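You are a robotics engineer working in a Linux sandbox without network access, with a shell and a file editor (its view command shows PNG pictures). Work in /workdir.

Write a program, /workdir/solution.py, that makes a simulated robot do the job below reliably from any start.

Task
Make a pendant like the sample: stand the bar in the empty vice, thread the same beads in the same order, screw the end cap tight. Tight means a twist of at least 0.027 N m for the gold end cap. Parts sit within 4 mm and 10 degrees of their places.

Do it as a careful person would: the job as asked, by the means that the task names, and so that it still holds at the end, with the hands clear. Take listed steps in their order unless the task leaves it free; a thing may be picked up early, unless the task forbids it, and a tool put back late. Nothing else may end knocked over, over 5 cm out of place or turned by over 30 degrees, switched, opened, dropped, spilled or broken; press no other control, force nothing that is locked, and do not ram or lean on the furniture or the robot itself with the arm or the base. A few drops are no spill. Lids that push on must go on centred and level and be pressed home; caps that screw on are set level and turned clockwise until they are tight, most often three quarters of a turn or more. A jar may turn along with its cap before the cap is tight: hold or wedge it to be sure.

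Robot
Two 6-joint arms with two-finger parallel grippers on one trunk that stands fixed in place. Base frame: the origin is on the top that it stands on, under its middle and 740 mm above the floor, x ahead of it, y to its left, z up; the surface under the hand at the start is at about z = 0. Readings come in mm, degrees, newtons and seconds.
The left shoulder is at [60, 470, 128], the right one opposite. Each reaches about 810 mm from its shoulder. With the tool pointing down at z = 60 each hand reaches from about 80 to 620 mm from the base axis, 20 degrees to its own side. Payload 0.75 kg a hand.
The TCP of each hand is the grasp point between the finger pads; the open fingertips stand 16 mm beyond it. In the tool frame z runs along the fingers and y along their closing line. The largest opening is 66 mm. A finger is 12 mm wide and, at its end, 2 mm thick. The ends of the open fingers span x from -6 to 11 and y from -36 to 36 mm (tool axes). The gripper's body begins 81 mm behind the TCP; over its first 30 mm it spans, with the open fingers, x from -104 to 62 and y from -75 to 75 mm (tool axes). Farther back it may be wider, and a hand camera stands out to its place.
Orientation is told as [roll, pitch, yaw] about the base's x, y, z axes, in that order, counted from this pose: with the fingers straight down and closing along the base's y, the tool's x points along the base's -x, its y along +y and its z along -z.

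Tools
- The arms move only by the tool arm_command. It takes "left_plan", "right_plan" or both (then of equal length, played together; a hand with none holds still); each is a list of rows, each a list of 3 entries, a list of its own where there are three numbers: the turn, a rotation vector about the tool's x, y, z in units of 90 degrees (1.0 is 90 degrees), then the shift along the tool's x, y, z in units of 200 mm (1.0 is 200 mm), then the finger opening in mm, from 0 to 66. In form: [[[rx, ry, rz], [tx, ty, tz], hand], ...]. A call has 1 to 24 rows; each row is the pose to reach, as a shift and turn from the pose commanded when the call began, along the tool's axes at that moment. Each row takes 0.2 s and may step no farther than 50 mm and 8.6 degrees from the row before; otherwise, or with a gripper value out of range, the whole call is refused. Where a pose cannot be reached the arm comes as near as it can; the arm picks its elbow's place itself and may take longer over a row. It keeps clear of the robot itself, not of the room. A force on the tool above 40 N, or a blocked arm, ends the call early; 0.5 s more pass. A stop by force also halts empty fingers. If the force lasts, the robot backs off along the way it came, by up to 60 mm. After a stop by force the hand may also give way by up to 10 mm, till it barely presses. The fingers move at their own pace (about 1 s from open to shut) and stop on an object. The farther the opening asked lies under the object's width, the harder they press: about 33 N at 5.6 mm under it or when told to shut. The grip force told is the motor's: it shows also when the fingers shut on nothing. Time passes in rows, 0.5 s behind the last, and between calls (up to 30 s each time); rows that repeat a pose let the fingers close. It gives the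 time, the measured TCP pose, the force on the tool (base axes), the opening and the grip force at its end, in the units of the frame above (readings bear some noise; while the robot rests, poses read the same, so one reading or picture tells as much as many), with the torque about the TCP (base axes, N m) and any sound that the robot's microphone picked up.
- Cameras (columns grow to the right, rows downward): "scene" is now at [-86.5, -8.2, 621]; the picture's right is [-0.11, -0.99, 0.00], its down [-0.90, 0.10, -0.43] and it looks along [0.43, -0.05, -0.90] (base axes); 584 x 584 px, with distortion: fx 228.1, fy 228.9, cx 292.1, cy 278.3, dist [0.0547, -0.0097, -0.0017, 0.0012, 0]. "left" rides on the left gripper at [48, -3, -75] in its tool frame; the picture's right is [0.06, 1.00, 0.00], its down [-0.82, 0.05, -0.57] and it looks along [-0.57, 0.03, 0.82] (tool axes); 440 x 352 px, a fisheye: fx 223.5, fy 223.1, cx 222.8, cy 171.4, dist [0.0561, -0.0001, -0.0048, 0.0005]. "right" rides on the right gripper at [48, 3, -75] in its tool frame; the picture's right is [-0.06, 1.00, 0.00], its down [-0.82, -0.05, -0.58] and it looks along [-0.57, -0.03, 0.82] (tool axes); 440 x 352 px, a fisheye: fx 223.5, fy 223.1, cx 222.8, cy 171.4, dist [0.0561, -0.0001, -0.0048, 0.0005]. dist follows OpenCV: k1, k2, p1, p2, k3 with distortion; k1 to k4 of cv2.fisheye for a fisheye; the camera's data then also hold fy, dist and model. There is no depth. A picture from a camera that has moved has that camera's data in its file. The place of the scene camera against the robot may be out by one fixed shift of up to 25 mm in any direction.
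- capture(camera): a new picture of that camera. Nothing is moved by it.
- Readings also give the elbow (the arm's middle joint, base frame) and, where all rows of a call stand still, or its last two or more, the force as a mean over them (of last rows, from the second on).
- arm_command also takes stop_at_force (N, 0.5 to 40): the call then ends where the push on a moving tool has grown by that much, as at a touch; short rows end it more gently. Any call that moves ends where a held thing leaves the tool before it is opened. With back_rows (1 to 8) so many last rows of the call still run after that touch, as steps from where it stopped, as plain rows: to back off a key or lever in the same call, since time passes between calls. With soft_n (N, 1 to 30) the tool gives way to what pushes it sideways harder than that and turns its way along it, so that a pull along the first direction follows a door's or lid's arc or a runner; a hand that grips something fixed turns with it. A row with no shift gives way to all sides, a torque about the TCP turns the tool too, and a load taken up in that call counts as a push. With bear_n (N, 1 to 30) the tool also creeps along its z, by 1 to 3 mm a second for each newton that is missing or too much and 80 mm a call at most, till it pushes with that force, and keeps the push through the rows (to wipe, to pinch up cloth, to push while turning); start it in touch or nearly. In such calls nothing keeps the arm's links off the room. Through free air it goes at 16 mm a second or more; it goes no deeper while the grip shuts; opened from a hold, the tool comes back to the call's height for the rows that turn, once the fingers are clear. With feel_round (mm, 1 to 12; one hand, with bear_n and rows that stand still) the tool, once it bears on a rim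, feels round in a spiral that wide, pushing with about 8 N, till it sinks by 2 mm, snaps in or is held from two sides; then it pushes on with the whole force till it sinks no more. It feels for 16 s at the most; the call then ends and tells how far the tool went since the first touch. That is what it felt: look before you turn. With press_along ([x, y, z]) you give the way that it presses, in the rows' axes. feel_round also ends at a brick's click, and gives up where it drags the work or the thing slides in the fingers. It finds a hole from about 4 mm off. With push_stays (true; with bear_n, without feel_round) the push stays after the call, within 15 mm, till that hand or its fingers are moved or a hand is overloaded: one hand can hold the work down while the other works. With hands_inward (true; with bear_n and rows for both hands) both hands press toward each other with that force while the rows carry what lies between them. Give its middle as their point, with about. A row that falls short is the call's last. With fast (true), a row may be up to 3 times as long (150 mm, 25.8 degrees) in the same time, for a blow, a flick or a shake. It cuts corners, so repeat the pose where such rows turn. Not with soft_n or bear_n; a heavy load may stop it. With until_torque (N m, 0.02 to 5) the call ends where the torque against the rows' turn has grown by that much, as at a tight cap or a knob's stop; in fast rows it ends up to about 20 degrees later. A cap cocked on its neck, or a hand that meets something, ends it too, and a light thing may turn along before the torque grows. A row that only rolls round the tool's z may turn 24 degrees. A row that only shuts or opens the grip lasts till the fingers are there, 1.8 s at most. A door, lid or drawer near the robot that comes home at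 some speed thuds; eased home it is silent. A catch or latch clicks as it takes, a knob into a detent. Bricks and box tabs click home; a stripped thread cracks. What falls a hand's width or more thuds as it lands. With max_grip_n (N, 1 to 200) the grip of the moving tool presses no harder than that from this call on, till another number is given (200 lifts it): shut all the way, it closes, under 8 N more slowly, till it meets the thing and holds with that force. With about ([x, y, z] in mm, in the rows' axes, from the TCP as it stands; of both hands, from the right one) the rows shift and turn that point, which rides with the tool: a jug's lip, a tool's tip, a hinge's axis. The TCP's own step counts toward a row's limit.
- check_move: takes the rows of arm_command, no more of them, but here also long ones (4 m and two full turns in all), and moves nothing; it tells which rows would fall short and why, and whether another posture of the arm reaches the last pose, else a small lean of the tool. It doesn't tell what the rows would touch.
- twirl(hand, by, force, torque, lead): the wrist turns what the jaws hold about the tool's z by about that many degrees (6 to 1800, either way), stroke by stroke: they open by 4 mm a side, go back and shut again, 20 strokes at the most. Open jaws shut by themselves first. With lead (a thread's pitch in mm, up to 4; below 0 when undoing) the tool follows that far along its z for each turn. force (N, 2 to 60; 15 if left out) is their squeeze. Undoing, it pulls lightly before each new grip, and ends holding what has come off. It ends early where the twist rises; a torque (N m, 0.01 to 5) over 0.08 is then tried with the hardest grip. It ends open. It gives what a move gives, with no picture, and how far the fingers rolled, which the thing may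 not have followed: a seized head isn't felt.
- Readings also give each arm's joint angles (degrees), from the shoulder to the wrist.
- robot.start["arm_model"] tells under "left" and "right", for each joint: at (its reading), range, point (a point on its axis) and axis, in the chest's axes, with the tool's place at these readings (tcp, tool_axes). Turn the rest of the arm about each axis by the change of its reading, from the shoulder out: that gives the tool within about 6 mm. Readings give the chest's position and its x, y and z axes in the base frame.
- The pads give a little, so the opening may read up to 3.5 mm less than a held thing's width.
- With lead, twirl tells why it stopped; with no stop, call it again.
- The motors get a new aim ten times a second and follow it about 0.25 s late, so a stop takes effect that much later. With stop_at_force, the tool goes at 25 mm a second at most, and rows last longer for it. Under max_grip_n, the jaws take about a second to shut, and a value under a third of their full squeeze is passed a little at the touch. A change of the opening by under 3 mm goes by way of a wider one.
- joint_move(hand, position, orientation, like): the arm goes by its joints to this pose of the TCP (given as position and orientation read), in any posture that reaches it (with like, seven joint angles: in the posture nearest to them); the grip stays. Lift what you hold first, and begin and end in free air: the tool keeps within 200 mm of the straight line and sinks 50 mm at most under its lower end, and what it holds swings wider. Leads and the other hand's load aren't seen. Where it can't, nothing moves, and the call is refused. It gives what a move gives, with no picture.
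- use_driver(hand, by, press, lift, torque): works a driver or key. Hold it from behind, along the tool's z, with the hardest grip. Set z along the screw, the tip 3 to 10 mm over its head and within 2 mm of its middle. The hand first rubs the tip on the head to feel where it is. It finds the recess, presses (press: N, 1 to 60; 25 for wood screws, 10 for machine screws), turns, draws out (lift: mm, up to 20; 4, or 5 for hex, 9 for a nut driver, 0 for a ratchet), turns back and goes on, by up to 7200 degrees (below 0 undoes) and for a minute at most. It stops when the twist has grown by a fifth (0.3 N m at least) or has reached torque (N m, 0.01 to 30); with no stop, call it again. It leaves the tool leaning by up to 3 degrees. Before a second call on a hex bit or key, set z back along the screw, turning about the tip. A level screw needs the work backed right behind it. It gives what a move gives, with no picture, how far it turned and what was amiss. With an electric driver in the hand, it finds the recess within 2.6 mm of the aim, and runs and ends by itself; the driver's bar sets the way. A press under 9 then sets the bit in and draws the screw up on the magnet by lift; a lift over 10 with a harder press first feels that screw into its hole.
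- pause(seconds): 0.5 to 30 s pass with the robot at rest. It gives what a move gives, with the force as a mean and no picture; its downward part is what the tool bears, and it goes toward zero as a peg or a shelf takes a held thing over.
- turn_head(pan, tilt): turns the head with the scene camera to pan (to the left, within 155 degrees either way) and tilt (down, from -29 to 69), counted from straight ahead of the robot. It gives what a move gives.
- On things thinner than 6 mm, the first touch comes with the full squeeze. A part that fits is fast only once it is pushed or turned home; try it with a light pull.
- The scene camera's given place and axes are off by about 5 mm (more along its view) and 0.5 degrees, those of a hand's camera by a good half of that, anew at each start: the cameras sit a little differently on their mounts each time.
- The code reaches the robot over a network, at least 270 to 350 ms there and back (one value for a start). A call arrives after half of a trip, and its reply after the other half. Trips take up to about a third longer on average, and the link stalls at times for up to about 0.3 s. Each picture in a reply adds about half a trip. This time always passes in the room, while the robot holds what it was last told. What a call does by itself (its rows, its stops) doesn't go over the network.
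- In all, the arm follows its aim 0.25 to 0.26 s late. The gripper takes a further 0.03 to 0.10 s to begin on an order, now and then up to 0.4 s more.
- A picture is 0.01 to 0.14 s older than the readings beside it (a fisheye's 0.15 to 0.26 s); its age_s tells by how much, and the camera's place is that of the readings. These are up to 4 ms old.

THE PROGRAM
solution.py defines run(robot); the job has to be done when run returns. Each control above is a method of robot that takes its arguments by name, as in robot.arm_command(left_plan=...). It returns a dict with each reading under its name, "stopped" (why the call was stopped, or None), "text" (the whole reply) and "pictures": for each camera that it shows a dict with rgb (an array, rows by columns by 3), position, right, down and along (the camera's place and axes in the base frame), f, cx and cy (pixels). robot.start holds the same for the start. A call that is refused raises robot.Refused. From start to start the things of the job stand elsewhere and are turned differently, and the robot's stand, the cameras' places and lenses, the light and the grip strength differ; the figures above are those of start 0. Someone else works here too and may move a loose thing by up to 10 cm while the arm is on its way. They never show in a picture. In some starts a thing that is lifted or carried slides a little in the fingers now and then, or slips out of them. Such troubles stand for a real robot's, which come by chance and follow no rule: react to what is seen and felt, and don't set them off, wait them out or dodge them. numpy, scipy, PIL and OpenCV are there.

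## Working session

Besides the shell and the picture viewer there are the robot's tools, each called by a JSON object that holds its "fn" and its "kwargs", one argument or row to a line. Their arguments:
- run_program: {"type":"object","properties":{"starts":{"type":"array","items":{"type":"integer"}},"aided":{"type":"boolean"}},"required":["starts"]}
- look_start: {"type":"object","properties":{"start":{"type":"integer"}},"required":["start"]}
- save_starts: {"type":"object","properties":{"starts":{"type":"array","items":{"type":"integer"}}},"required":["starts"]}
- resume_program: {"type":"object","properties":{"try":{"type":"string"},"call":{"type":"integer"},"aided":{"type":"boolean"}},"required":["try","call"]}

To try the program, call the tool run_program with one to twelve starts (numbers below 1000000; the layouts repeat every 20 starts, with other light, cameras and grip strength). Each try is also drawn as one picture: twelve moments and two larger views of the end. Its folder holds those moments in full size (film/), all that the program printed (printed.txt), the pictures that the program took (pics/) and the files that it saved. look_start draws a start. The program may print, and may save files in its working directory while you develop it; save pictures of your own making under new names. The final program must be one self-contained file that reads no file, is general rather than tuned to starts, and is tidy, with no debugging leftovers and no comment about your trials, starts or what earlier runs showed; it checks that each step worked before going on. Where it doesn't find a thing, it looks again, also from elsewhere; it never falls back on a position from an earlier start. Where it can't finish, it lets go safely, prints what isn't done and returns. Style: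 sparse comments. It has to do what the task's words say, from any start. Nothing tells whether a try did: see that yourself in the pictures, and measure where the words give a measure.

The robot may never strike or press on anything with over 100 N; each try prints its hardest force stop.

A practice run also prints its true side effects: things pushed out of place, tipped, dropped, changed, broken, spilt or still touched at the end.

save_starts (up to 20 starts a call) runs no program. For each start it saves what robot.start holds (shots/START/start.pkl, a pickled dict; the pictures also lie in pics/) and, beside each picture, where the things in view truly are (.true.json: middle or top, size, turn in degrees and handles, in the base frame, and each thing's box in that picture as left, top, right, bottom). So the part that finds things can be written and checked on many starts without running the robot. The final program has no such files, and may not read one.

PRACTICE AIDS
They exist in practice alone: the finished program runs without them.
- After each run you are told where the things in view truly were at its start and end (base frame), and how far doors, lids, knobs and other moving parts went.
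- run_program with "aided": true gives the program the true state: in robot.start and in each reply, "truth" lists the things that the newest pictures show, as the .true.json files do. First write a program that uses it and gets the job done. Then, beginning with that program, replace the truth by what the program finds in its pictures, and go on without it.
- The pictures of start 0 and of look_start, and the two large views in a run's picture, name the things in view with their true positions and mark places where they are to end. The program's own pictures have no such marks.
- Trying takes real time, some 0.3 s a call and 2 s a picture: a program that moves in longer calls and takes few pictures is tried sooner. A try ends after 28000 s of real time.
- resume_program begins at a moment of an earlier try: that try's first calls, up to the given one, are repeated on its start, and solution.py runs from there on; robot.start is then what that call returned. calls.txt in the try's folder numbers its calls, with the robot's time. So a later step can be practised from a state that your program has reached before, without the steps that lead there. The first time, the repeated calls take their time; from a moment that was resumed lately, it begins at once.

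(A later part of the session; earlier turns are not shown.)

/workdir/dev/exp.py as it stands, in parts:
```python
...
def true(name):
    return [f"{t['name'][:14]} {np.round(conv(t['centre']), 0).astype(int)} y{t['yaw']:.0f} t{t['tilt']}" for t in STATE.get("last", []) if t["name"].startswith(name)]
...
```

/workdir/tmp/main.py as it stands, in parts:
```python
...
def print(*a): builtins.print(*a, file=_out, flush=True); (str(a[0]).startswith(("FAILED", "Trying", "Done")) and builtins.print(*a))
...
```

```bash
cd /workdir; sed -n 470,882p src/g_job.py
```

```text
        kind = stack[-1]
        height = stack_top(stack) - shape_of(kind)[1] / 2
        gaps = np.arange(-1, 6.0) if kind == "gold" else (0.0,)
        middle, fit = find_part(views, kind, self.rod_foot() + UP * height, 7 * height / BAR, heights=gaps)
        return Part(kind, middle), fit

    def find_tip(self, views):
        """The rod's tip, and how well the rod's outline fits there."""
        foot, free = self.rod_foot(), BAR - stack_top(self.stack)
        expected, spread = foot + UP * BAR, 4.0
        if self.stack:
            along = self.top_bead(views, self.stack)[0].middle - foot
            expected, spread = foot + along * BAR / along[2], BAR / along[2]

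        def score(tips):
            return (np.mean([rod_score(view, foot, tips, free - 3) for view in views], axis=0)
                    - 0.1 * norm((tips - expected) / [spread, spread, 1.5]) ** 2)

        return climb(score, expected, 1.7 * spread + 0.4, 0.4, np.arange(-1.5, 1.6, 0.5))

    # small parts

    def points_about(self, part):
        points = obstacles(self.site, part)
        if part.middle[2] < BOARD_Z:
            rim = self.site.board.place(rectangle(BOARD_SIZE, 0.0, (120, 50))[0] * [1, 1, 0])
            points = np.r_[points, rim]
        return points

    def plan_grasp(self, part):
        """How to take a part: if it can be, upright with an arm that reaches the rod.

        A lying part is taken from over its top end, so that leaning the other way stands it up;
        where there is no room for that, it is laid down elsewhere first.
        """
        points, options = self.points_about(part), []
        if part.stands():
            ways = [(abs(lean), yaw, lean) for lean in (0, 12, -12, 24, -24) for yaw in YAWS]
        else:
            ends = heading(part.axis) + np.array([0, 180])
            ways = [(3 * (33 - abs(lean)), yaw, lean) for lean in (37, 31, 25, -21, -27, -33) for yaw in ends
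                    if part.kind != "gold" or part.axis @ flat_dir(yaw) * lean < 0]
            ways += [(70 + abs(lean), yaw, lean) for lean in (0, 15, -15) for yaw in np.r_[ends, ends + 90]]
            ways = [(cost + abs(skew), yaw + skew, lean) for cost, yaw, lean in ways for skew in (0, 12, -12)]
        for arm, (cost, yaw, lean), shift in product(self.arms, ways, (0, 2.5, -2.5)):
            grasp = Grasp(arm, part, yaw, lean, shift)
            cost += self.stations[arm][0] if arm in self.stations and grasp.fit_to_thread() else 70 + 8 * abs(shift)
            cost += 60 * sum(map(grasp.resembles, self.tried))
            options.append((cost + awkwardness(arm, [grasp.pose()], PART_OPENING, points), grasp))
        return cheapest(options, f"take the {part.kind} part")

    def examine(self, grasp):
        """Look at a part from close by and bring its place and its axis up to date. False if it is not there."""
        part = grasp.part
        views = [self.look_at(grasp.arm, part.middle, np.array(local), PART_OPENING, [grasp.yaw], grasp.lean, [part])
                 for local in ([40.0, 0, 55], [3.0, 0, 40])]
        levels = [level for level in (0.0, BOARD_Z) if self.site.board.beyond(part.middle) * (1 if level else -1) < 8]

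        def best_place(axis):
            guesses = [at_height(part.middle, level + resting_height(part.kind, axis)) for level in levels]
            return max((find_part(views, part.kind, guess, 7, axis, loose=True) for guess in guesses), key=lambda fit: fit[1])

        axes = [UP] + [flat_dir(turn) for turn in range(0, 360 if part.kind == "gold" else 180, 10)]
        middles, fits = zip(*map(best_place, axes))
        part.evidence += np.array(fits)
        best = part.evidence.argmax()
        part.axis = axes[best]
        part.middle, fit = find_part(views[1:], part.kind, middles[best], 2.5, part.axis, loose=True)
        return fit > 0.4 and top_colour(views, part) == part.kind

    def pick(self, grasp):
        arm, part, pose = grasp.arm, grasp.part, grasp.pose()
        self.go(arm, raised(pose, 16), PART_OPENING, beside=[part], hold=0)
        arm.move(*pose, step=4)
        arm.steer(at_height(pose[0] + pose[1] @ TIPS, arm.point(TIPS)[2]), TIPS, 0.9)
        arm.grip(0, max_grip_n=FULL_GRIP)
        self.load = Load(arm, part.kind, part.middle, grasp.axes(), arm.pose)
        arm.move(*raised(arm.pose, 20), step=5)
        return self.load.held()

    def set_down(self, load):
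        """Put a load down in a free place: a part standing, where it can be taken upright for threading."""
        site, arm = self.site, load.arm
        points, options = obstacles(site), []
        lean = np.clip(lean_of(load.axes.T), -31, 37)
        height = resting_height(load.kind, tool_axes(0, lean) @ load.axes[:, 2])
        if load.kind == "bar":
            lean, height = 45, ROD_RADIUS
        for spot in grid(180, 20) + [260, 0, 0]:
            floor = site.board.level(spot)
            spot[2] = floor + height - 0.7
            room = min(norm(points[:, :2] - spot[:2]).min(), abs(site.board.beyond(spot)) + 5, norm(spot[:2] - site.vice[:2]) - 30)
            if room > 20 and any(worker.can_reach(*pose_with(TIPS, spot, tool_axes(heading(spot - worker.shoulder))), 35)
                                 for worker in self.stations or self.arms):
                for turn in range(-135, 136, 45):
                    pose = over(pose_with(load.point, spot, tool_axes(heading(spot - arm.shoulder) + turn, lean)), floor)
                    options.append((awkwardness(arm, [pose], PART_OPENING, points) + max(0, 45 - room), (pose, floor)))
        pose, floor = cheapest(options, f"set the {load.kind} part down")
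        self.go(arm, raised(pose, 15), hold=0)
        load.check()
        arm.move(*pose, step=3)
        self.release(PART_OPENING)
        site.parts.insert(0, Part(load.kind, at_height(load.where(), floor + resting_height(load.kind, UP)), 100.0))
        arm.move(*raised(arm.pose, 20), step=5, hold=0)

    def seek_parts(self, kind):
        """Look for a part of this kind: about where one was last, then all over the table."""
        site = self.site
        for place in self.lost_at[::-1][:2] + [None]:
            if place is None:
                views = self.look_all_over()
            else:
                views = self.look_about(self.nearer_arm(place), place)
            for view in views:
                view.spots = small_things(view)
            for part in site.gather_spots(views):
                if part.strength > 6 * len(views) ** 0.7 + 10:
                    site.parts = [old for old in site.parts if norm(old.middle - part.middle) > 9] + [part]
            if any(part.kind == kind for part in site.parts):
                return
        raise Trouble(f"no {kind} part is to be found")

    def look_all_over(self):
        views = []
        for arm in self.arms:
            for pose in SURVEY:
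                self.go(arm, mirrored(arm, *pose), OPEN)
                views.append(arm.look())
        return views

    def fetch(self, kind):
        """Get a part of this kind, upright, into a hand that reaches the rod."""
        site = self.site
        for _ in range(10):
            if not any(part.kind == kind for part in site.parts):
                self.seek_parts(kind)
            part = next(part for part in site.parts if part.kind == kind)
            grasp, axis = self.plan_grasp(part), part.axis
            there = self.examine(grasp)
            as_planned = (axis @ part.axis if kind == "gold" else abs(axis @ part.axis)) > 0.92
            if there and not as_planned:
                continue
            site.parts.remove(part)
            self.tried.append(grasp)
            if not (there and self.pick(grasp)):
                self.release(PART_OPENING)
                self.lost_at.append(part.middle)
            elif grasp.arm in self.stations and grasp.fit_to_thread():
                return self.load
            else:
                self.set_down(self.load)
        raise Trouble(f"the {kind} part cannot be picked up")

    def see_load(self, load, views):
        """Bring the held part's place in the fingers up to date."""
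        def score(points):
            return np.mean([part_score(view, load.kind, view.tool[0] + points @ view.tool[1].T,
                                       view.tool[1] @ load.axes[:, 2], loose=True) for view in views], axis=0)

        load.point, sureness = climb(lambda points: score(points) - 0.1 * points[:, 1] ** 2, load.point * [1, 0, 1], 4, 0.4)
        return sureness

    def enter(self, load):
        """Get the rod's tip into the hole of the held part, by light pecks, looking anew before each."""
        arm = load.arm
        self.visit_vice(arm)
        R = self.stations[arm][1]
        axes, level = R @ load.axes, rot_z(yaw_of(R))
        foot = -UP * shape_of(load.kind)[1] / 2
        knack = self.knacks[arm]
        knack.loosen()
        for _ in range(16):
            views = self.rod_views(arm)
            load.check()
            self.see_load(load, views)
            tip = self.find_tip(views)[0]
            hole, target = load.point + load.axes @ foot, tip + level[:, :2] @ knack.best()
            arm.move(*load.pose(target + UP * 14, axes, foot), step=7, hold=0)
            arm.move(*load.pose(target + UP * 7, axes, foot), step=3)
            arm.steer(target, hole, 0.35)
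            arm.swing(hole, tip[2] + 3)
            arm.steer(target, hole, 0.35)
            arm.swing(hole, tip[2] - 2)
            offset = (level.T @ (arm.point(hole) - tip))[:2]
            for depth in (4.5, 7):
                arm.swing(hole, tip[2] - depth)
            if load.kind != "gold" and 2.2 < tip[2] - arm.point(hole)[2] < 4.5:
                arm.swing(hole, tip[2] - 10)
            went_in = self.cap_has_caught(load) if load.kind == "gold" else tip[2] - arm.point(hole)[2] > 4.5
            knack.learn(offset, went_in)
            if went_in:
                return axes
            arm.swing(hole, tip[2] + 10)
        raise Mishap(f"the {load.kind} part does not go onto the rod")

    def thread(self, kind):
        if not (self.in_doubt and self.is_threaded(kind)):
            self.in_doubt = True
            load = self.fetch(kind)
            arm, axes = load.arm, self.enter(load)
            seat = self.rod_foot() + UP * (stack_top(self.stack) + shape_of(kind)[1] / 2)
            arm.move(*load.pose(seat + UP * 2, axes), step=4)
            self.release(PART_OPENING)
            self.rise(arm)
            if not self.is_threaded(kind):
                raise Mishap(f"the {kind} bead is not on the rod")
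        self.stack.append(kind)
        self.in_doubt = False

    def rise(self, arm):
        """Straight up, till the fingertips are well over the rod."""
        arm.move(*raised(arm.pose, max(5.0, self.rod_foot()[2] + BAR + 22 - arm.point(TIPS)[2])), step=8)
        arm.regain_aim()

    def is_threaded(self, kind):
        arm = self.worker()
        self.visit_vice(arm)
        views = self.rod_views(arm)
        bead, fit = self.top_bead(views, self.stack + [kind])
        return fit > 0.35 and top_colour(views, bead) == kind

    # the cap

    def cap_has_caught(self, load):
        """Lift the cap a little and sway it: if it has caught the thread, the beads go with it."""
        arm, pressed = load.arm, load.where()
        for height in (4.5, 6.5, 8.5):
            if load.where()[2] < pressed[2] + 2:
                arm.swing(load.point, pressed[2] + height)
        middle, (ahead, aside) = load.where(), rot_z(yaw_of(arm.pose[1])).T[:2]
        views, places = [], []
        for side in (-1, 1):
            arm.steer(middle + side * 2.5 * aside, load.point)
            views.append(arm.look())
            places.append(load.where())
        arm.steer(middle, load.point)
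        turns = np.radians(np.arange(-80, 81, 10))[:, None]
        girth = DRUM[0] * (np.cos(turns) * ahead + np.sin(turns) * aside)
        patch = np.concatenate([middle + girth - UP * below for below in np.arange(20, 45.0)])
        if share_followed(views, patch, places[1] - places[0]) < 0.33:
            return False
        arm.swing(load.point, pressed[2])
        return True

    def roll_range(self, arm):
        """The least and greatest reading of the last joint between which the hand can turn freely here."""
        points, ends = obstacles(self.site, "bar", "vice"), []
        for way in (-10, 10):
            q = arm.q.copy()
            while abs(q[5] + way) < ROLL_LIMIT - 10 and hand_gap(
                    arm.true_pose(q + np.eye(6)[5] * way), PART_OPENING, points) > 8:
                q[5] += way
            ends.append(q[5])
        return ends

    def vice_heading(self, view):
        """The heading of the vice, which a cap at the end of its thread takes along."""
        fits = [fit_edges([view], vice_edges, self.site.vice - np.eye(6)[3] * turn, np.array([3, 3, 0.3, 6, 0.05, 0.05]),
                          (3, 1.5, 1.2)) for turn in (0, 8, 16)]
        vice, share = max(fits, key=lambda fit: fit[1])
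        if share < 0.4:
            raise Mishap("the vice is not under the cap")
        self.site.vice = vice
        return vice[3]

    def grip_cap(self, arm, roll):
        """Take a new hold of the cap, with the last joint at `roll`, and bring the pendant upright."""
        upright = self.rod_foot() + UP * (stack_top(self.stack) + CAP[1] / 2 + 1)
        local = np.array([1.0, 0, TIP_Z - CAP[1] / 2 + 2])
        self.release(PART_OPENING)
        arm.roll(roll - arm.q[5])
        arm.regain_aim()
        arm.move(*pose_with(local, upright, tool_axes(yaw_of(arm.pose[1]))), step=3)
        arm.swing(local, upright[2])
        view = arm.look()
        cap, fit = find_part([view], "gold", upright, 7)
        if fit < 0.4:
            raise Mishap("the cap is not on the rod")
        self.vice_heading(view)
        ahead, upright = flat_dir(yaw_of(arm.pose[1])), at_height(self.site.vice, upright[2])
        arm.steer(upright + ahead * (ahead @ (cap - upright)), local)
        arm.grip(0, max_grip_n=CAP_GRIP)
        arm.steer(upright, local * [0, 0, 1])

    def turn_cap(self, arm, high):
        """One stroke, in short strides near the thread's end. True if it stops because the vice comes along."""
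        start = self.site.vice[3]
        while arm.q[5] < high - STRIDE:
            before = arm.q[5]
            arm.roll(np.clip(THREAD - 100 - self.turned, STRIDE, high - before))
            self.turned += arm.q[5] - before
            if start - self.vice_heading(arm.look()) > 5:
                return True
        return False

    def tighten(self, arm):
        """Press the vice down so that it resists more, creep on, and let go.

        Returns the twist, read against that of the idle hand, and whether the vice has still come along.
        """
        start, roll = self.site.vice[3], arm.q[5]
        arm.swing(TIPS, arm.point(TIPS)[2] - 4)
        twist = np.mean([arm.roll(CREEP) for _ in range(20)][4:])
        came_along = start - self.vice_heading(arm.look()) > 4
        self.release(PART_OPENING)
        arm.roll(roll - 4 - arm.q[5])
        return twist - np.mean([arm.roll(CREEP) for _ in range(28)][8:]), came_along

    def screw(self, arm):
        """Turn the cap till it is tight. Returns its twist."""
        low, high = self.roll_range(arm)
        while self.turned < 2 * THREAD:
            self.grip_cap(arm, low)
            if self.turn_cap(arm, high - 10) or self.turned > THREAD:
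                twist, came_along = self.tighten(arm)
                if twist > TIGHT if came_along else twist > 2 * TIGHT and self.turned > THREAD:
                    return twist
        raise Trouble("the cap does not come tight")

    def close(self):
        if not (self.in_doubt and self.is_threaded("gold")):
            self.in_doubt, self.turned = True, 0.0
            self.enter(self.fetch("gold"))
        twist = self.screw(self.busy)
        self.rise(self.busy)
        if not self.is_threaded("gold"):
            raise Mishap("the cap is not on the rod")
        return twist

    # the whole job

    def stand_bar(self):
        if not self.site.bar_in_vice:
            self.level_vice()
            self.set_bar(self.load or self.take_bar())
        self.plan_stations()
        for _ in range(3):
            if self.find_tip(self.rod_views(self.worker()))[1] > 0.27:
                return
            self.visit_vice(self.worker())
        raise Trouble("the bar does not stand in the vice")

    def get_clear(self):
        """Raise the hand; it is opened first unless it still has its load."""
        arm = self.busy
        if not (self.load and self.load.held()):
            self.lost_at.append(arm.point(TIPS))
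            self.release(np.clip(arm.width + 14, PART_OPENING, OPEN))
        self.rise(arm)

    def recover(self):
        self.get_clear()
        if self.load and self.load.kind != "bar":
            self.set_down(self.load)
        if self.site.bar_in_vice and self.site.vice_tilted():
            self.level_vice()
            self.plan_stations()

    def persist(self, step, *arguments):
        """Do a step, and set about it anew after a mishap."""
        for attempt in range(6):
            try:
                if attempt:
                    self.recover()
                return step(*arguments)
            except Mishap as mishap:
                print("Trying again:", mishap)
        raise Trouble("too much has gone wrong")

    def survey(self):
        for arm in self.arms:
            arm.regain_aim()
        for rise, turn in ((0, 0), (30, -25)):
            self.site.look_round([(place + UP * rise, yaw + turn, lean) for place, yaw, lean in SURVEY])
            if self.site.survey():
                self.busy = self.arms[1]
                return
        raise Trouble("too few beads are in sight")

    def run(self):
        self.survey()
        self.order = self.persist(self.read_sample)
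        print("The sample, from the vice up:", ", ".join(self.order))
        self.persist(self.stand_bar)
        for kind in self.order:
            self.persist(self.thread, kind)
        twist = self.persist(self.close)
        print(f"Done: the cap took a twist of {twist:.3f} N m.")
        self.done = True
        self.park(self.busy)

    def give_up(self, reason):
        """Say what is left to do, put down what is held and take the hand away."""
        beads = " ".join(self.order[len(self.stack):]) if self.order else "all"
        left = ["stand the bar in the vice"] * (not self.site.bar_in_vice)
        left += [f"thread the beads ({beads})"] * bool(beads) + ["screw the cap tight"] * (not self.done)
        print(f"Stopped: {reason}. Not done: {'; '.join(left) or 'park the hand'}.")
        try:
            if self.busy:
                self.get_clear()
                if self.load:
                    self.set_down(self.load)
                self.park(self.busy)
        except (Trouble, self.robot.Refused) as trouble:
            print(f"The hand is not parked: {trouble}.")


def run(robot):
    job = Job(robot)
    try:
        job.run()
    except (Trouble, robot.Refused) as trouble:
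        job.give_up(trouble)
```

```bash
cd /workdir; cat src/f_plan.py; cat tmp/main_hooks.py
```

```text
# ---------------------------------------------------------------- room for the hand

SAFE_Z = 140.0
HAND_BOXES = np.array([[[-32, -77, -200], [32, 77, -79]], [[28, -22, -130], [68, 22, -62]],
                       [[-106, -27, -200], [-30, 27, -79]]], float)
TIP_CORNERS = np.array([[-1.1, 0, TIP_Z], [8.6, 0, TIP_Z]])
YAWS = np.arange(-180, 180, 15)


def pose_with(local, point, R):
    """The tool's pose that brings its point `local` to `point`."""
    return np.asarray(point, float) - R @ local, R


def raised(pose, height):
    return pose[0] + UP * height, pose[1]


def over(pose, z):
    """The pose, raised if need be till the fingertips are no lower than z."""
    return raised(pose, max(0.0, z - (pose[0] + TIP_CORNERS @ pose[1].T)[:, 2].min()))


def hand_gap(pose, opening, points):
    """Roughly how far the nearest of the points is from the hand, or the hand's body from the table."""
    p, R = pose
    local = (points - p) @ R
    x, back, out = local[:, 0], TIP_Z - local[:, 2], np.abs(local[:, 1]) - opening / 2
    gaps = [np.max([-back, 0.98 * (x - 8.6 - 0.21 * back), 0.92 * (-1.1 - 0.42 * back - x), -out - opening / 2,
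                    0.9 * (out - 2 - 0.49 * back), out - 30, back - 100, np.abs(x) - 32], axis=0).min()]
    for low, high in HAND_BOXES:
        gaps.append(np.maximum(low - local, local - high).max(1).min())
        gaps.append(p[2] + np.minimum(low * R[2], high * R[2]).sum() - BOARD_Z)
    return min(gaps)


def column(point, radius, low, high):
    t = np.linspace(0, 2 * np.pi, int(6 + 1.2 * radius), endpoint=False)
    rim = np.c_[np.cos(t), np.sin(t), 0 * t] * radius
    return np.concatenate([at_height(point, z) + rim for z in np.arange(high, low - 0.1, -10.0)])


TRUNK = np.r_[column(0 * UP, 55, 0, 70), column(0 * UP, 38, 80, 400),
              *(column((60, y), *size) for y in (470, -470) for size in ((104, 8, 8), (57, 20, 170)))]


def obstacles(site, *left_out):
    """Points on all that stands about; left_out may name "vice", "bar", "holder" and parts."""
    things = [TRUNK, column(site.sample, 40, 20, 40), column(site.sample, 9, 46, 116)]
    if "holder" not in left_out:
        things.append(site.holder[:3] + rectangle(HOLDER + 2, 0.0, (9, 6))[0] @ rot_z(site.holder[3]).T)
    if "vice" not in left_out:
        top = site.vice[2] + 6 * site.vice_tilted()
        things += [column(site.vice, VICE_RADIUS, top - 18, top - 18), column(site.vice, 23, top, top)]
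    if "bar" not in left_out:
        slot = site.vice if site.bar_in_vice else site.holder
        things.append(column(slot, 9 if site.bar_in_vice else 4, slot[2], slot[2] + BAR - 5))
    for part in site.parts:
        if part not in left_out:
            things.append(column(part.middle, 7, part.middle[2] + 5, part.middle[2] + 6))
    return np.concatenate(things)


def awkwardness(arm, poses, opening, points, room=10.0):
    """A cost for working in these poses: infinite out of reach, high where the hand comes near things."""
    if not all(arm.can_reach(*pose) for pose in poses):
        return np.inf
    gap = min(hand_gap(pose, opening, points) for pose in poses)
    joints = np.array([arm.inverse(*pose) for pose in poses])
    return (max(0.0, room - gap) ** 2 + 200 * max(0.0, 1 - gap) + np.abs(joints[:, 5]).max() ** 2 / 2000
            + max(0.0, 35 - joints[:, 2].min()) / 2)


def cheapest(options, what):
    """The choice of the (cost, choice) pair that costs least."""
    cost, choice = min(options, key=lambda option: option[0], default=(np.inf, None))
    if cost > 2000:
        raise Trouble("there is no way to " + what)
    return choice


def route(arm, pose, opening, points, hanging):
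    """True poses from where the hand is to `pose`: straight if that is short and clear, else over everything."""
    start = arm.pose
    ends = [p + R @ TIPS for p, R in (start, pose)]
    direct = arm.line(*pose, 8)
    if norm((ends[1] - ends[0])[:2]) < 60 and not hanging:
        gaps = [hand_gap(step, opening, points) for step in [start] + direct]
        if min(gaps) > min(6.0, gaps[0] - 1, gaps[-1] - 1):
            return direct
    above = [raised(end, max(0.0, SAFE_Z + hanging - tips[2])) for end, tips in zip((start, pose), ends)]
    across = arm.line(*above[1], 25, start=above[0])
    gaps = [hand_gap(step, opening, TRUNK) for step in [above[0]] + across]
    if min(gaps) < min(15.0, gaps[0] - 2, gaps[-1] - 2):
        out = [(p + unit(at_height(p, 0)) * max(0.0, 200 - norm(p[:2])), R) for p, R in above]
        across = arm.line(*out[0], 25, start=above[0]) + arm.line(*out[1], 25, start=out[0]) + arm.line(
            *above[1], 25, start=out[1])
    return arm.line(*above[0], 14) + across + arm.line(*pose, 12, start=above[1])
import builtins
_out = open("out.txt", "w")
def print(*a): builtins.print(*a, file=_out, flush=True); (str(a[0]).startswith(("FAILED", "Trying", "Done")) and builtins.print(*a))
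def tr(name): return " ".join(t[t.index("["):] for t in true(name))
@after(Job, "__init__")
def _(j, r, *a): STATE["job"] = j
@after(Job, "plan_bar")
def _(j, r): print("bar plan", r[0].side, round(wrap(yaw_of(r[1]) - j.site.holder[3])), "lean", round(np.degrees(np.arccos(-r[1][2, 2]))))
@after(Job, "see_vice")
def _(j, r, *a, **k):
    if "level" in where() or "set_bar" in where(): print("vice", len(LOG), j.site.vice, tr("bead vice"))
@after(Job, "examine")
def _(j, r, g):
    part = g.part; print("examine", len(LOG), g.arm.side[0], (round(g.yaw), g.lean, g.shift), part.kind, r, part.middle.round(1), "up" if part.stands() else round(heading(part.axis)), round(max(STATE["fp"]), 2), tr(part.kind)); note("examine", kind=part.kind, middle=part.middle.copy(), axis=part.axis); STATE["fp"] = []
_fp = find_part
def find_part(*a, **k):
    r = _fp(*a, **k); STATE["fp"] = STATE.get("fp", []) + [r[1]] if "examine" in where() else []; STATE["lastfp"] = r[1], r[0] - a[2]
    if "read_sample" in where(): print("sample", round(r[1], 2), (r[0] - a[2]).round(1))
    return r
_sf = share_followed
def share_followed(views, patch, shift):
    r = _sf(views, patch, shift); print("  followed", r, shift); return r
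@after(Arm, "roll")
def _(arm, r, by): STATE.setdefault("tw", []).append((by, arm.q[5], r)); note("roll", by=by, q=arm.q[5], t=r, w=arm.width)
@after(Job, "tighten")
def _(j, r, arm): print("  tighten", STATE["calls"], round(r[0], 3), r[1], "turned", round(j.turned), np.array([t for _, _, t in STATE["tw"][-49:-29]]), np.mean([t for _, _, t in STATE["tw"][-20:]]).round(3), round(j.site.vice[3], 1), tr("gold"), tr("bead vice"))
@after(Job, "vice_heading")
def _(j, r, view): STATE.setdefault("vh", []).append(f"{j.turned:.0f}:{r:.1f}/{STATE.get('tw', [(0, 0, 0)])[-1][2]:.2f}")
@after(Job, "turn_cap")
def _(j, r, arm, high): print("   turn", r, " ".join(STATE["vh"]), tr("gold"), tr("bead vice")); STATE["vh"] = []
@after(Job, "set_down")
def _(j, r, load): print("  down", load.kind, j.site.parts[0].middle.round(), round(lean_of(load.arm.pose[1])))
@after(Job, "find_tip")
def _(j, r, *a):
    STATE["tip"] = r; note("rod", tip=r[0], vice=j.site.vice.copy(), stack=list(j.stack))
    if where() == "stand_bar": print("  rod", len(LOG), r[0] - j.site.vice[:3], round(r[1], 2), tr("pendant"))
@after(Job, "see_load")
def _(j, r, load, views): STATE["load"] = load, r; note("load", kind=load.kind, point=load.point.copy(), axes=load.axes)
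@after(Arm, "grip")
def _(arm, r, opening, **k):
    if not opening: print("  grip", where(), arm.width, arm.reply[arm.side + "_grasp_force"])
@after(Knack, "learn")
def _(k, r, offset, went):
    j = STATE["job"]; load, fit = STATE["load"]; tip, sure = STATE["tip"]
    print("  peck", len(LOG), offset.round(1), "IN " if went else "out", round(tip[2] - load.where(-UP * shape_of(load.kind)[1] / 2)[2], 1), "rod", (tip - j.site.vice[:3]).round(1), round(sure, 1), "load", load.point.round(1), round(fit, 1))
@after(Job, "cap_has_caught")
def _(j, r, load): print("  caught", r, tr("gold"))
@after(Job, "is_threaded")
def _(j, r, kind): print("  threaded", r, round(STATE["lastfp"][0], 2), STATE["lastfp"][1].round(1), tr(kind)); note("threaded", kind=kind, vice=j.site.vice.copy(), stack=list(j.stack))
@after(Job, "grip_cap")
def _(j, r, arm, roll): print("  stroke", STATE["calls"], round(roll), round(STATE["lastfp"][0], 1), STATE["lastfp"][1].round(1), tr("gold"), tr("bead vice"))
@after(Job, "plan_stations")
def _(j, r): print("stations", {a.side: (round(c), round(yaw_of(R))) for a, (c, R) in j.stations.items()})
@after(Job, "seek_parts")
def _(j, r, kind): print("sought", kind, [(p.kind, int(p.strength), p.middle.round().tolist()) for p in j.site.parts])
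@after(Bar, "see")
def _(bar, r, views):
    W = views[-1].tool[1] @ bar.axes; j = STATE["job"]
    print("  seen", len(LOG), bar.point, "swivel", round(np.degrees(np.arctan2(-bar.axes[0, 2], -bar.axes[2, 2]))), "twist", round(np.degrees(np.arcsin(bar.axes[1, 1]))), round(r, 1), "yaw", round(heading(W[:, 0])), tr("pendant"), j.site.vice[:4].round(1))
    note("bar", point=bar.point.copy(), axes=bar.axes.copy())
@after(Bar, "slide")
def _(bar, r, view): print("  slide", r, tr("pendant"))
@after(Bar, "peck")
def _(bar, r, across, deep): print("  peck", STATE["calls"], across, bar.reached().round(1), " ".join(STATE["sw"][-7:])); STATE["sw"] = []
@after(Arm, "follow")
def _(arm, r, *a, **k):
    if any(f.name == "push_home" for f in traceback.extract_stack()): print("    push", STATE["job"].load.reached().round(1))
@after(Arm, "swing")
def _(arm, r, local, z):
    STATE.setdefault("sw", []).append(f'{z - STATE["job"].site.vice[2]:.1f}>{arm.point(local)[2] - STATE["job"].site.vice[2]:.1f}')
```

```bash
cd /workdir; ls runs | tail -12; cat runs/035_start76/out.txt | cut -c1-220; cat dev/exp.py
```

```text
032_start45
032_start47
032_start48
032_start50
032_start54
032_start56
033_start42
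034_start42
035_start62
035_start71
035_start74
035_start76
parts [('silver', 196), ('orange', 174), ('silver', 169), ('gold', 150), ('teal', 149), ('green', 99), ('purple', 99), ('pink', 99), ('blue', 99)] vice [  94.84 -338.32   29.92   70.63   13.76   -0.  ]
sample 2.44 [ 0.8 -0.1  0. ]
sample 1.96 [ 0.8 -0.4  0. ]
The sample, from the vice up: silver, teal, purple, orange, blue, silver
vice 17 [  94.53 -337.68   29.81   70.67   13.07    0.27] [  95 -336   18] y-109 t12
  grip stand_bar/level_vice 27.8 33.1
vice 18 [ 130.9  -341.33   23.86   69.38    0.      0.  ] [ 131 -342   12] y-109 t0
bar plan right 90 lean 28
  grip stand_bar/take_bar 1.5 33.3
vice 21 [ 131.07 -341.3    23.76   69.72    0.      0.  ] [ 131 -342   12] y-109 t0
  seen 23 [17.15  0.15 36.02] swivel 30 twist 2 1.9 yaw -113 [ 125 -329   81] y-110 t16 [ 131.1 -341.3   23.8   69.7]
  !! 91 arm_command stopped in row 8 (right hand): the force on the tool passed its limit at 44 N (the readings are from after the stop); the commanded pose is now the measured one [] stand_bar/set_bar
Trying again: stopped in row 8 (right hand): the force on the tool passed its limit at 44 N (the readings are from after the stop); the commanded pose is now the measured one
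vice 24 [ 130.45 -343.12   23.56   71.13    0.      0.  ] [ 131 -342   12] y-109 t0
vice 25 [ 130.74 -341.45   23.45   70.41    0.      0.01] [ 131 -342   12] y-109 t0
  seen 27 [17.67  0.3  35.72] swivel 31 twist 16 1.5 yaw -123 [ 125 -328   82] y-125 t16 [ 130.7 -341.5   23.5   70.4]
  peck 128 -7.5 [  3.8 -12.3   1.9] -5.9>-2.4 3.5>2.8 1.6>0.8 -0.4>-1.2 -2.4>-1.5 -3.6>-1.4 -4.8>-1.9
  seen 29 [19.09  0.3  32.24] swivel 34 twist 22 1.1 yaw -115 [ 121 -330   81] y-117 t15 [ 130.2 -342.7   23.3   71.4]
  peck 154 0 [ 2.7 -1.5  3.4] 3.5>1.2 0.2>0.8 -1.0>-1.5 -2.7>-2.7 -3.9>-2.9 -5.1>-3.0 -6.3>-3.4
    push [ 6.5 -1.   4.8]
    push [ 8.3 -0.9  4.4]
    push [ 8.5 -0.7  9. ]
    push [ 8.5 -1.1 11.3]
    push [ 8.9 -1.3 12.1]
  slide 0.0 [ 130 -342   53] y-110 t1
stations {'right': (0, 60)}
  rod 33 [ 3.8 -1.3 73.5] 0.85 [ 132 -342   54] y-109 t3
examine 35 l (-60, 0, 0) silver False [282.7 120.6   4. ] up 1.84 [358 -97   4] y-64 t0 [327  48   4] y-64 t0
examine 37 r (45, 0, 0) silver True [357.6 -96.6   4. ] up 2.4 [358 -97   4] y-64 t0 [327  48   4] y-64 t0
  grip thread/fetch/pick 9.2 33.0
  peck 41 [-0.5  0.6] IN  6.7 rod [ 3.6 -1.2 73.5] 0.8 load [ 3.2  0.3 13.3] 1.7
  threaded True 1.0 [0.4 0.9 0. ] [ 131 -341   34] y-51 t0 [327  48   4] y-64 t0
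examine 47 r (45, 0, 0) teal True [ 321.5 -208.2    5.5] up 3.5 [ 321 -209    6] y-154 t0
  grip thread/fetch/pick 12.6 32.6
  peck 51 [3.  0.6] IN  6.2 rod [ 0.3  0.1 73. ] 0.5 load [ 3.6  0.2 10.3] 1.8
  threaded False 0.24 [-1.8  2.2  0. ] [ 120 -290   19] y8 t90
Trying again: the teal bead is not on the rod
  threaded False 0.25 [-1.8  2.4  0. ] [ 120 -290   19] y8 t90
sought teal [('gold', 150, [220.0, 157.0, 6.0]), ('purple', 99, [378.0, -243.0, 6.0]), ('green', 99, [108.0, -232.0, 18.0]), ('pink', 99, [157.0, -276.0, 18.0]), ('blue', 74, [10.0, -149.0, 6.0]), ('orange', 49, [299.0, 
examine 65 r (-60, 0, 0) teal True [ 119.9 -288.9   19. ] 100 2.34 [ 120 -290   19] y8 t90
examine 67 r (100, -33, 0) teal True [ 119.4 -288.9   19. ] 100 2.26 [ 120 -290   19] y8 t90
  grip thread/fetch/pick 12.6 33.4
  down teal [439. -60.   6.] 36
examine 69 r (45, 0, 0) teal True [439.4 -60.3   5.5] up 3.49 [440 -61   6] y-66 t180
  grip thread/fetch/pick 12.6 32.8
  peck 73 [-0.3  0. ] IN  7.7 rod [-0.2 -0.3 73.5] 0.8 load [ 4.8  0.4 11.4] 1.7
  threaded True 1.59 [0.5 0.8 0. ] [ 131 -341   44] y-52 t180
examine 79 r (30, 0, 0) purple True [ 377.6 -243.1    5.5] up 3.81 [ 378 -244    6] y133 t0
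  grip thread/fetch/pick 12.9 32.9
  peck 83 [0.4 0.3] IN  8.0 rod [ 0.6  0.1 73. ] 0.5 load [ 3.6  0.3 12.3] 1.8
  threaded True 2.02 [0. 0. 0.] [ 130 -342   55] y172 t0
examine 89 r (60, 0, 0) orange True [ 300.5 -141.7    5.5] up 3.11 [ 300 -142    6] y144 t0
  grip thread/fetch/pick 12.9 32.7
  peck 93 [1.7 0.4] IN  7.2 rod [-0.2 -0.2 73. ] 0.5 load [ 3.   0.2 12.4] 1.8
  threaded False 0.95 [-1. -2.  0.] [ 199 -327    6] y79 t0
Trying again: the orange bead is not on the rod
  threaded False 0.85 [-1.2 -1.9  0. ] [ 199 -327    6] y79 t0
sought orange [('gold', 150, [220.0, 157.0, 6.0]), ('pink', 99, [157.0, -276.0, 18.0]), ('green', 99, [108.0, -232.0, 18.0]), ('orange', 99, [199.0, -327.0, 6.0]), ('blue', 74, [10.0, -150.0, 6.0])]
examine 107 r (60, 0, 0) orange True [ 198.  -326.     5.5] up 3.08 [ 199 -327    6] y79 t0
  grip thread/fetch/pick 12.6 33.0
  peck 111 [2.1 0.5] IN  8.5 rod [-0.1 -0.1 73.5] 0.5 load [ 3.   0.1 12. ] 1.8
  threaded True 1.81 [0.1 0.2 0. ] [ 130 -342   66] y83 t0
examine 117 r (135, 0, 0) blue True [   9.3 -149.2    5.5] up 3.7 [  10 -150    6] y-106 t0
  grip thread/fetch/pick 12.6 33.3
  peck 121 [1.5 1.2] IN  10.9 rod [-0.8 -0.  73.5] 0.4 load [ 3.1  0.1 12.5] 1.8
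  threaded False 0.75 [-2.1 -0.5  0. ] [ 210 -333    6] y-23 t180
Trying again: the blue bead is not on the rod
  threaded False 0.78 [-0.8 -1.1  0. ] [ 210 -333    6] y-23 t180
sought blue [('gold', 150, [220.0, 157.0, 6.0]), ('blue', 99, [210.0, -332.0, 6.0]), ('pink', 99, [157.0, -276.0, 18.0]), ('green', 99, [109.0, -232.0, 18.0])]
examine 135 r (60, 0, 0) blue True [ 210.  -332.2    5.5] up 3.73 [ 210 -333    6] y-23 t180
  grip thread/fetch/pick 12.9 32.9
  peck 139 [2.3 1.2] IN  11.4 rod [-2.   0.8 73.5] 0.5 load [ 2.6  0.2 12. ] 2.0
  threaded False 0.87 [-2.8  0.2  0. ] [ 129 -299   19] y-88 t90
Trying again: the blue bead is not on the rod
  threaded False 0.85 [-3.1  0.   0. ] [ 129 -299   19] y-88 t90
sought blue [('gold', 150, [220.0, 157.0, 6.0]), ('pink', 99, [157.0, -276.0, 18.0]), ('green', 99, [108.0, -232.0, 18.0]), ('blue', 49, [130.0, -297.0, 18.0])]
examine 153 r (60, -24, 0) blue True [ 129.1 -298.    19. ] 0 2.08 [ 129 -299   19] y-88 t90
examine 155 r (-12, 37, 0) blue True [ 129.1 -297.1   19. ] 0 3.2 [ 129 -299   19] y-88 t90
  grip thread/fetch/pick 12.6 32.9
  down blue [ 319. -161.    6.] -31
examine 157 r (45, 0, 0) blue True [ 321.9 -157.5    5.5] up 3.93 [ 322 -158    6] y-108 t180
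  grip thread/fetch/pick 12.6 33.1
  peck 161 [3.8 0.9] IN  7.3 rod [-3.4  1.3 73. ] 0.5 load [ 4.2  0.4 12.7] 1.9
  threaded False 0.81 [-2.9  0.1  0. ] [ 212 -268   19] y-91 t90
Trying again: the blue bead is not on the rod
  threaded False 0.78 [-3.2 -0.2  0. ] [ 212 -268   19] y-91 t90
sought blue [('gold', 150, [220.0, 157.0, 6.0]), ('blue', 99, [213.0, -267.0, 18.0]), ('green', 99, [109.0, -232.0, 18.0]), ('pink', 99, [157.0, -276.0, 18.0])]
examine 175 r (60, 0, 0) blue True [ 211.7 -267.    19. ] 0 2.32 [ 212 -268   19] y-91 t90
examine 177 r (180, 37, 0) blue True [ 211.8 -268.    19. ] 0 3.46 [ 212 -268   19] y-91 t90
  grip thread/fetch/pick 12.6 33.2
  down blue [ 320. -140.    6.] -31
examine 179 r (45, 0, 0) blue True [ 320.8 -139.6    5.5] up 3.89 [ 320 -140    6] y118 t180
  grip thread/fetch/pick 12.6 32.9
  peck 183 [3.  0.7] IN  6.3 rod [-3.5  1.4 72.5] 0.4 load [ 2.3  0.2 12.9] 2.0
  threaded False 0.93 [-3.8 -0.9  0. ] [ 155 -315    7] y143 t90
Trying again: the blue bead is not on the rod
  threaded False 0.72 [-3.8 -0.2  0. ] [ 155 -315    7] y143 t90
sought blue [('gold', 150, [220.0, 157.0, 6.0]), ('pink', 99, [157.0, -276.0, 18.0]), ('green', 99, [108.0, -232.0, 18.0]), ('blue', 74, [155.0, -316.0, 6.0])]
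examine 197 r (-90, 12, -2.5) blue True [ 154.4 -315.4    7. ] 50 2.12 [ 155 -315    7] y143 t90
examine 199 r (62, -27, -2.5) blue True [ 153.9 -315.3    7. ] 50 2.21 [ 155 -315    7] y143 t90
  !! 844 arm_command stopped in row 1 (right hand): the force on the tool passed its limit at 41 N (the readings are from after the stop); the commanded pose is now the measured one [] thread/fetch/pick
Trying again: stopped in row 1 (right hand): the force on the tool passed its limit at 41 N (the readings are from after the stop); the commanded pose is now the measured one
  threaded False 0.8 [-3.9 -0.2  0. ] [ 155 -315    7] y143 t90
sought blue [('gold', 150, [220.0, 157.0, 6.0]), ('green', 99, [108.0, -232.0, 18.0]), ('pink', 99, [157.0, -276.0, 18.0]), ('blue', 49, [155.0, -315.0, 6.0])]
examine 209 r (-90, 12, -2.5) blue True [ 154.  -315.5    7. ] 50 2.05 [ 155 -315    7] y143 t90
examine 211 r (62, -27, -2.5) blue True [ 153.9 -315.2    7. ] 50 2.15 [ 155 -315    7] y143 t90
  grip thread/fetch/pick 12.2 32.5
  down blue [378. -20.   6.] 36
examine 213 r (60, 0, 0) blue True [379.1 -21.9   5.5] up 3.8 [380 -22   6] y166 t0
  grip thread/fetch/pick 12.6 33.3
  peck 217 [2.7 1. ] IN  5.4 rod [-3.7  0.8 73.5] 0.5 load [ 2.6  0.2 12.3] 1.9
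  threaded False 0.81 [-3.6 -0.1  0. ] [ 111 -241   18] y78 t180
Trying again: the blue bead is not on the rod
FAILED ['run', 'run', 'persist'] Trouble('too much has gone wrong')
Stopped: too much has gone wrong. Not done: thread the beads (blue silver); screw the cap tight.


import pickle, sys, traceback, time
np.set_printoptions(precision=2, suppress=True, linewidth=200)
LOG = []; TRUTH = {}; STATE = {}
def conv(c):
    m = STATE.get("m", (1, 0)); z = (c[0] + 1j * c[1]) * m[0] + m[1]
    return np.array([z.real, z.imag, c[2]])
def true(name):
    return [f"{t['name'][:14]} {np.round(conv(t['centre']), 0).astype(int)} y{t['yaw']:.0f} t{t['tilt']}" for t in STATE.get("last", []) if t["name"].startswith(name)]
class Spy:
    def __init__(s, robot): s.robot = robot
    def __getattr__(s, n):
        f = getattr(s.robot, n)
        if not callable(f) or isinstance(f, type): return f
        def g(**k):
            r = f(**k); STATE["calls"] = STATE.get("calls", 0) + 1; STATE["t"] = r.get("t", STATE.get("t"))
            if n == "capture":
                STATE["last"] = r.get("truth", [])
                if "m" not in STATE:
                    for t in STATE["last"]: TRUTH[(t["name"], tuple(np.round(np.array(t["centre"]) / 30)))] = t
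            extra = [l for l in r["text"].split("\n") if ("sound" in l or "heard" in l or "reach" in l or "short" in l)]
            if r.get("stopped") or extra: print("  !!", STATE["calls"], n, r.get("stopped"), extra, where())
            return r
        return g
def where():
    return "/".join(f.name for f in traceback.extract_stack() if hasattr(Job, f.name) and f.name not in ("run", "go", "look_at", "__init__", "persist"))
_look = Arm.look
def look(self):
    v = _look(self); LOG.append((where() or "survey", self.side, v.rgb, v.q, v.width, STATE.get("last", []), STATE["calls"])); v.index = len(LOG) - 1
    return v
Arm.look = look
def after(cls, name):
    def deco(hook):
        f = getattr(cls, name)
        def g(self, *a, **k):
            r = f(self, *a, **k)
            try: hook(self, r, *a, **k)
            except Exception as e: print("hook error", name, repr(e))
            return r
        g.__name__ = name; setattr(cls, name, g)
    return deco
@after(Site, "survey")
def _(site, r):
    C = np.array([t["centre"] for t in TRUTH.values() if t["name"].endswith("bead")])
    if len(C):
        P = np.array([p.middle for p in site.parts if p.kind != "gold"][:7]); Q = C[[norm(C - p).argmin() for p in P]]
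        a, b = Q[:, 0] + 1j * Q[:, 1], P[:, 0] + 1j * P[:, 1]
        STATE["m"] = np.linalg.lstsq(np.c_[a, np.ones(len(a))], b, rcond=None)[0]
    else: STATE["m"] = (1, 0)
    print("parts", [(p.kind, int(p.strength)) for p in site.parts], "vice", site.vice)
def save(job):
    pickle.dump(dict(log=LOG, notes=STATE.get("notes"), cal=[(a.offsets, a.flex, a.cam_pos, a.cam_R, a.white) for a in job.arms], m=STATE.get("m"), start=job.robot.start,
                     board=(job.site.board.middle, job.site.board.yaw)), open("log.pkl", "wb"))
def note(what, **k): STATE.setdefault("notes", []).append(dict(what=what, pic=len(LOG), **k))
def run(robot):
    job = Job(Spy(robot))
    try: job.run()
    except (Trouble, robot.Refused) as e: print("FAILED", [f.name for f in traceback.extract_tb(sys.exc_info()[2]) if f.name != "g"], repr(e)); job.give_up(e)
    except Exception: print("FAILED crash", [(f.name, f.lineno) for f in traceback.extract_tb(sys.exc_info()[2]) if f.name != "g"][-3:], repr(sys.exc_info()[1]))
    finally: save(job)
import builtins
_out = open("out.txt", "w")
def print(*a): builtins.print(*a, file=_out, flush=True); (str(a[0]).startswith(("FAILED", "The ", "Not ", "Done")) and builtins.print(*a))
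```

```bash
cd /workdir; cat dev/resume.py; ls runs/035_start76; sed -n 195,260p runs/035_start76/calls.txt | cut -c1-200; ls tmp/x*.py
```

```text
def rebuilt(robot, run, pic, stack):
    D = pickle.load(open(f"/workdir/runs/{run}/log.pkl", "rb"))
    now = robot.start
    class First: start = D["start"]
    job = Job(First); job.robot = Spy(robot); STATE["m"] = D["m"]; site = job.site
    for a, c in zip(job.arms, D["cal"]):
        a.offsets, a.flex, a.cam_pos, a.cam_R, a.white = c; a.robot = job.robot
    reply = robot.pause(seconds=0.5)
    for a in job.arms: a.read(reply); a.opening = 0.0 if a.width < 15 else round(a.width)
    T = {}
    for e in D["log"][:pic]:
        for t in e[5]: T[t["name"] + (str(np.round(t["centre"][0] / 40)) if "silver" in t["name"] else "")] = t
    site.board = Board(*D["board"])
    bar = [t for e in D["log"][:14] for t in e[5] if t["name"] == "pendant bar"][0]
    site.holder = np.r_[conv(bar["centre"])[:2], HOLDER_TOP, bar["yaw"]]
    site.sample = at_height(conv(T["sample pendant"]["centre"]), BOARD_Z + VICE_TOP)
    site.vice = [n for n in D["notes"] if "vice" in n and n["pic"] <= pic][-1]["vice"]
    site.parts = [Part(t["name"].split()[0], conv(t["centre"]), 100) for t in T.values() if t["name"].endswith(("bead", "cap")) and t["centre"][2] < 25]
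    site.bar_in_vice = True; job.stack = list(stack); job.plan_stations()
    job.busy = [a for a in job.arms if a.side == D["log"][pic - 1][1]][0]; job.busy.regain_aim()
    return job, D
calls.txt
film
film.png
log.pkl
out.txt
pics
printed.txt
solution.py
195 436.5 s capture
196 437.8 s arm_command
197 440.2 s arm_command
198 440.6 s capture
199 442.6 s arm_command
200 442.9 s capture
201 444.9 s arm_command
202 445.2 s capture
203 447.2 s arm_command
204 449.8 s arm_command
205 451.6 s arm_command
206 452.8 s arm_command
207 455.4 s arm_command
208 458.3 s arm_command
209 460.6 s arm_command
210 462.6 s arm_command
211 466.6 s arm_command
212 468.0 s arm_command
213 471.2 s arm_command
214 472.2 s joint_move
215 474.3 s arm_command
216 474.7 s capture
217 475.9 s arm_command
218 478.4 s arm_command
219 478.7 s capture
220 480.8 s arm_command
221 481.1 s capture
222 483.1 s arm_command
223 483.4 s capture
224 485.6 s arm_command
225 491.5 s arm_command
226 491.9 s capture
227 494.3 s arm_command
228 494.7 s capture
229 496.4 s arm_command
230 498.2 s arm_command
231 499.4 s arm_command
232 501.3 s arm_command
233 506.8 s arm_command
234 507.1 s capture
235 508.4 s arm_command
236 510.8 s arm_command
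237 511.2 s capture
238 513.2 s arm_command
239 513.5 s capture
240 515.5 s arm_command
241 515.8 s capture
242 518.0 s arm_command
243 520.5 s arm_command
244 522.1 s arm_command
245 523.1 s arm_command
246 524.2 s arm_command
247 526.8 s arm_command
248 529.7 s arm_command
249 532.3 s arm_command
250 535.0 s arm_command
251 538.6 s arm_command
252 539.9 s arm_command
253 543.0 s arm_command
254 544.1 s joint_move
255 546.2 s arm_command
256 546.5 s capture
257 547.8 s arm_command
258 550.2 s arm_command
259 550.5 s capture
260 552.5 s arm_command
tmp/x1.py
tmp/x2.py
```

```bash
cd /workdir; python - <<'E'
import json,glob,numpy as np
for s in range(20):
    fs=glob.glob(f'shots/{s}/pics/*scene*.true.json')+glob.glob(f'shots/{s}/*scene*.true.json')
    if not fs: print(s,'none'); continue
    T=json.load(open(fs[0])); T=T['things'] if isinstance(T,dict) and 'things' in T else T
    for t in T:
        if t['name'].startswith('bead vice'):
            c=np.array(t['centre']); print(s,c.round(), 'tilt',t['tilt'],'dist',[round(np.hypot(c[0]-60,c[1]-y)) for y in (470,-470)])
E
```

```text
0 [ 162. -145.   24.] tilt 0 dist [623, 341]
1 [ 183. -182.   12.] tilt 0 dist [664, 313]
2 [293.  11.  24.] tilt 0 dist [515, 534]
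3 [174. 138.  24.] tilt 0 dist [351, 619]
4 [282. 103.  19.] tilt 14 dist [429, 615]
5 [170. -50.  24.] tilt 0 dist [532, 434]
6 [ 102. -219.   12.] tilt 0 dist [690, 254]
7 [279. 274.  18.] tilt 13 dist [294, 776]
8 [215. -40.  24.] tilt 0 dist [533, 457]
9 [ 147. -136.   12.] tilt 0 dist [612, 345]
10 [376. 142.  12.] tilt 0 dist [455, 689]
11 [290. -22.  18.] tilt 12 dist [543, 504]
12 [188. -17.  24.] tilt 0 dist [504, 471]
13 [165. -72.  18.] tilt 13 dist [552, 412]
14 [ 303. -177.   12.] tilt 0 dist [691, 381]
15 [309.  72.  24.] tilt 0 dist [469, 596]
16 [  97. -336.   18.] tilt 12 dist [807, 139]
17 [236. 197.  12.] tilt 0 dist [325, 690]
18 [124. 182.  24.] tilt 0 dist [295, 655]
19 [281.  72.  24.] tilt 0 dist [455, 585]
```

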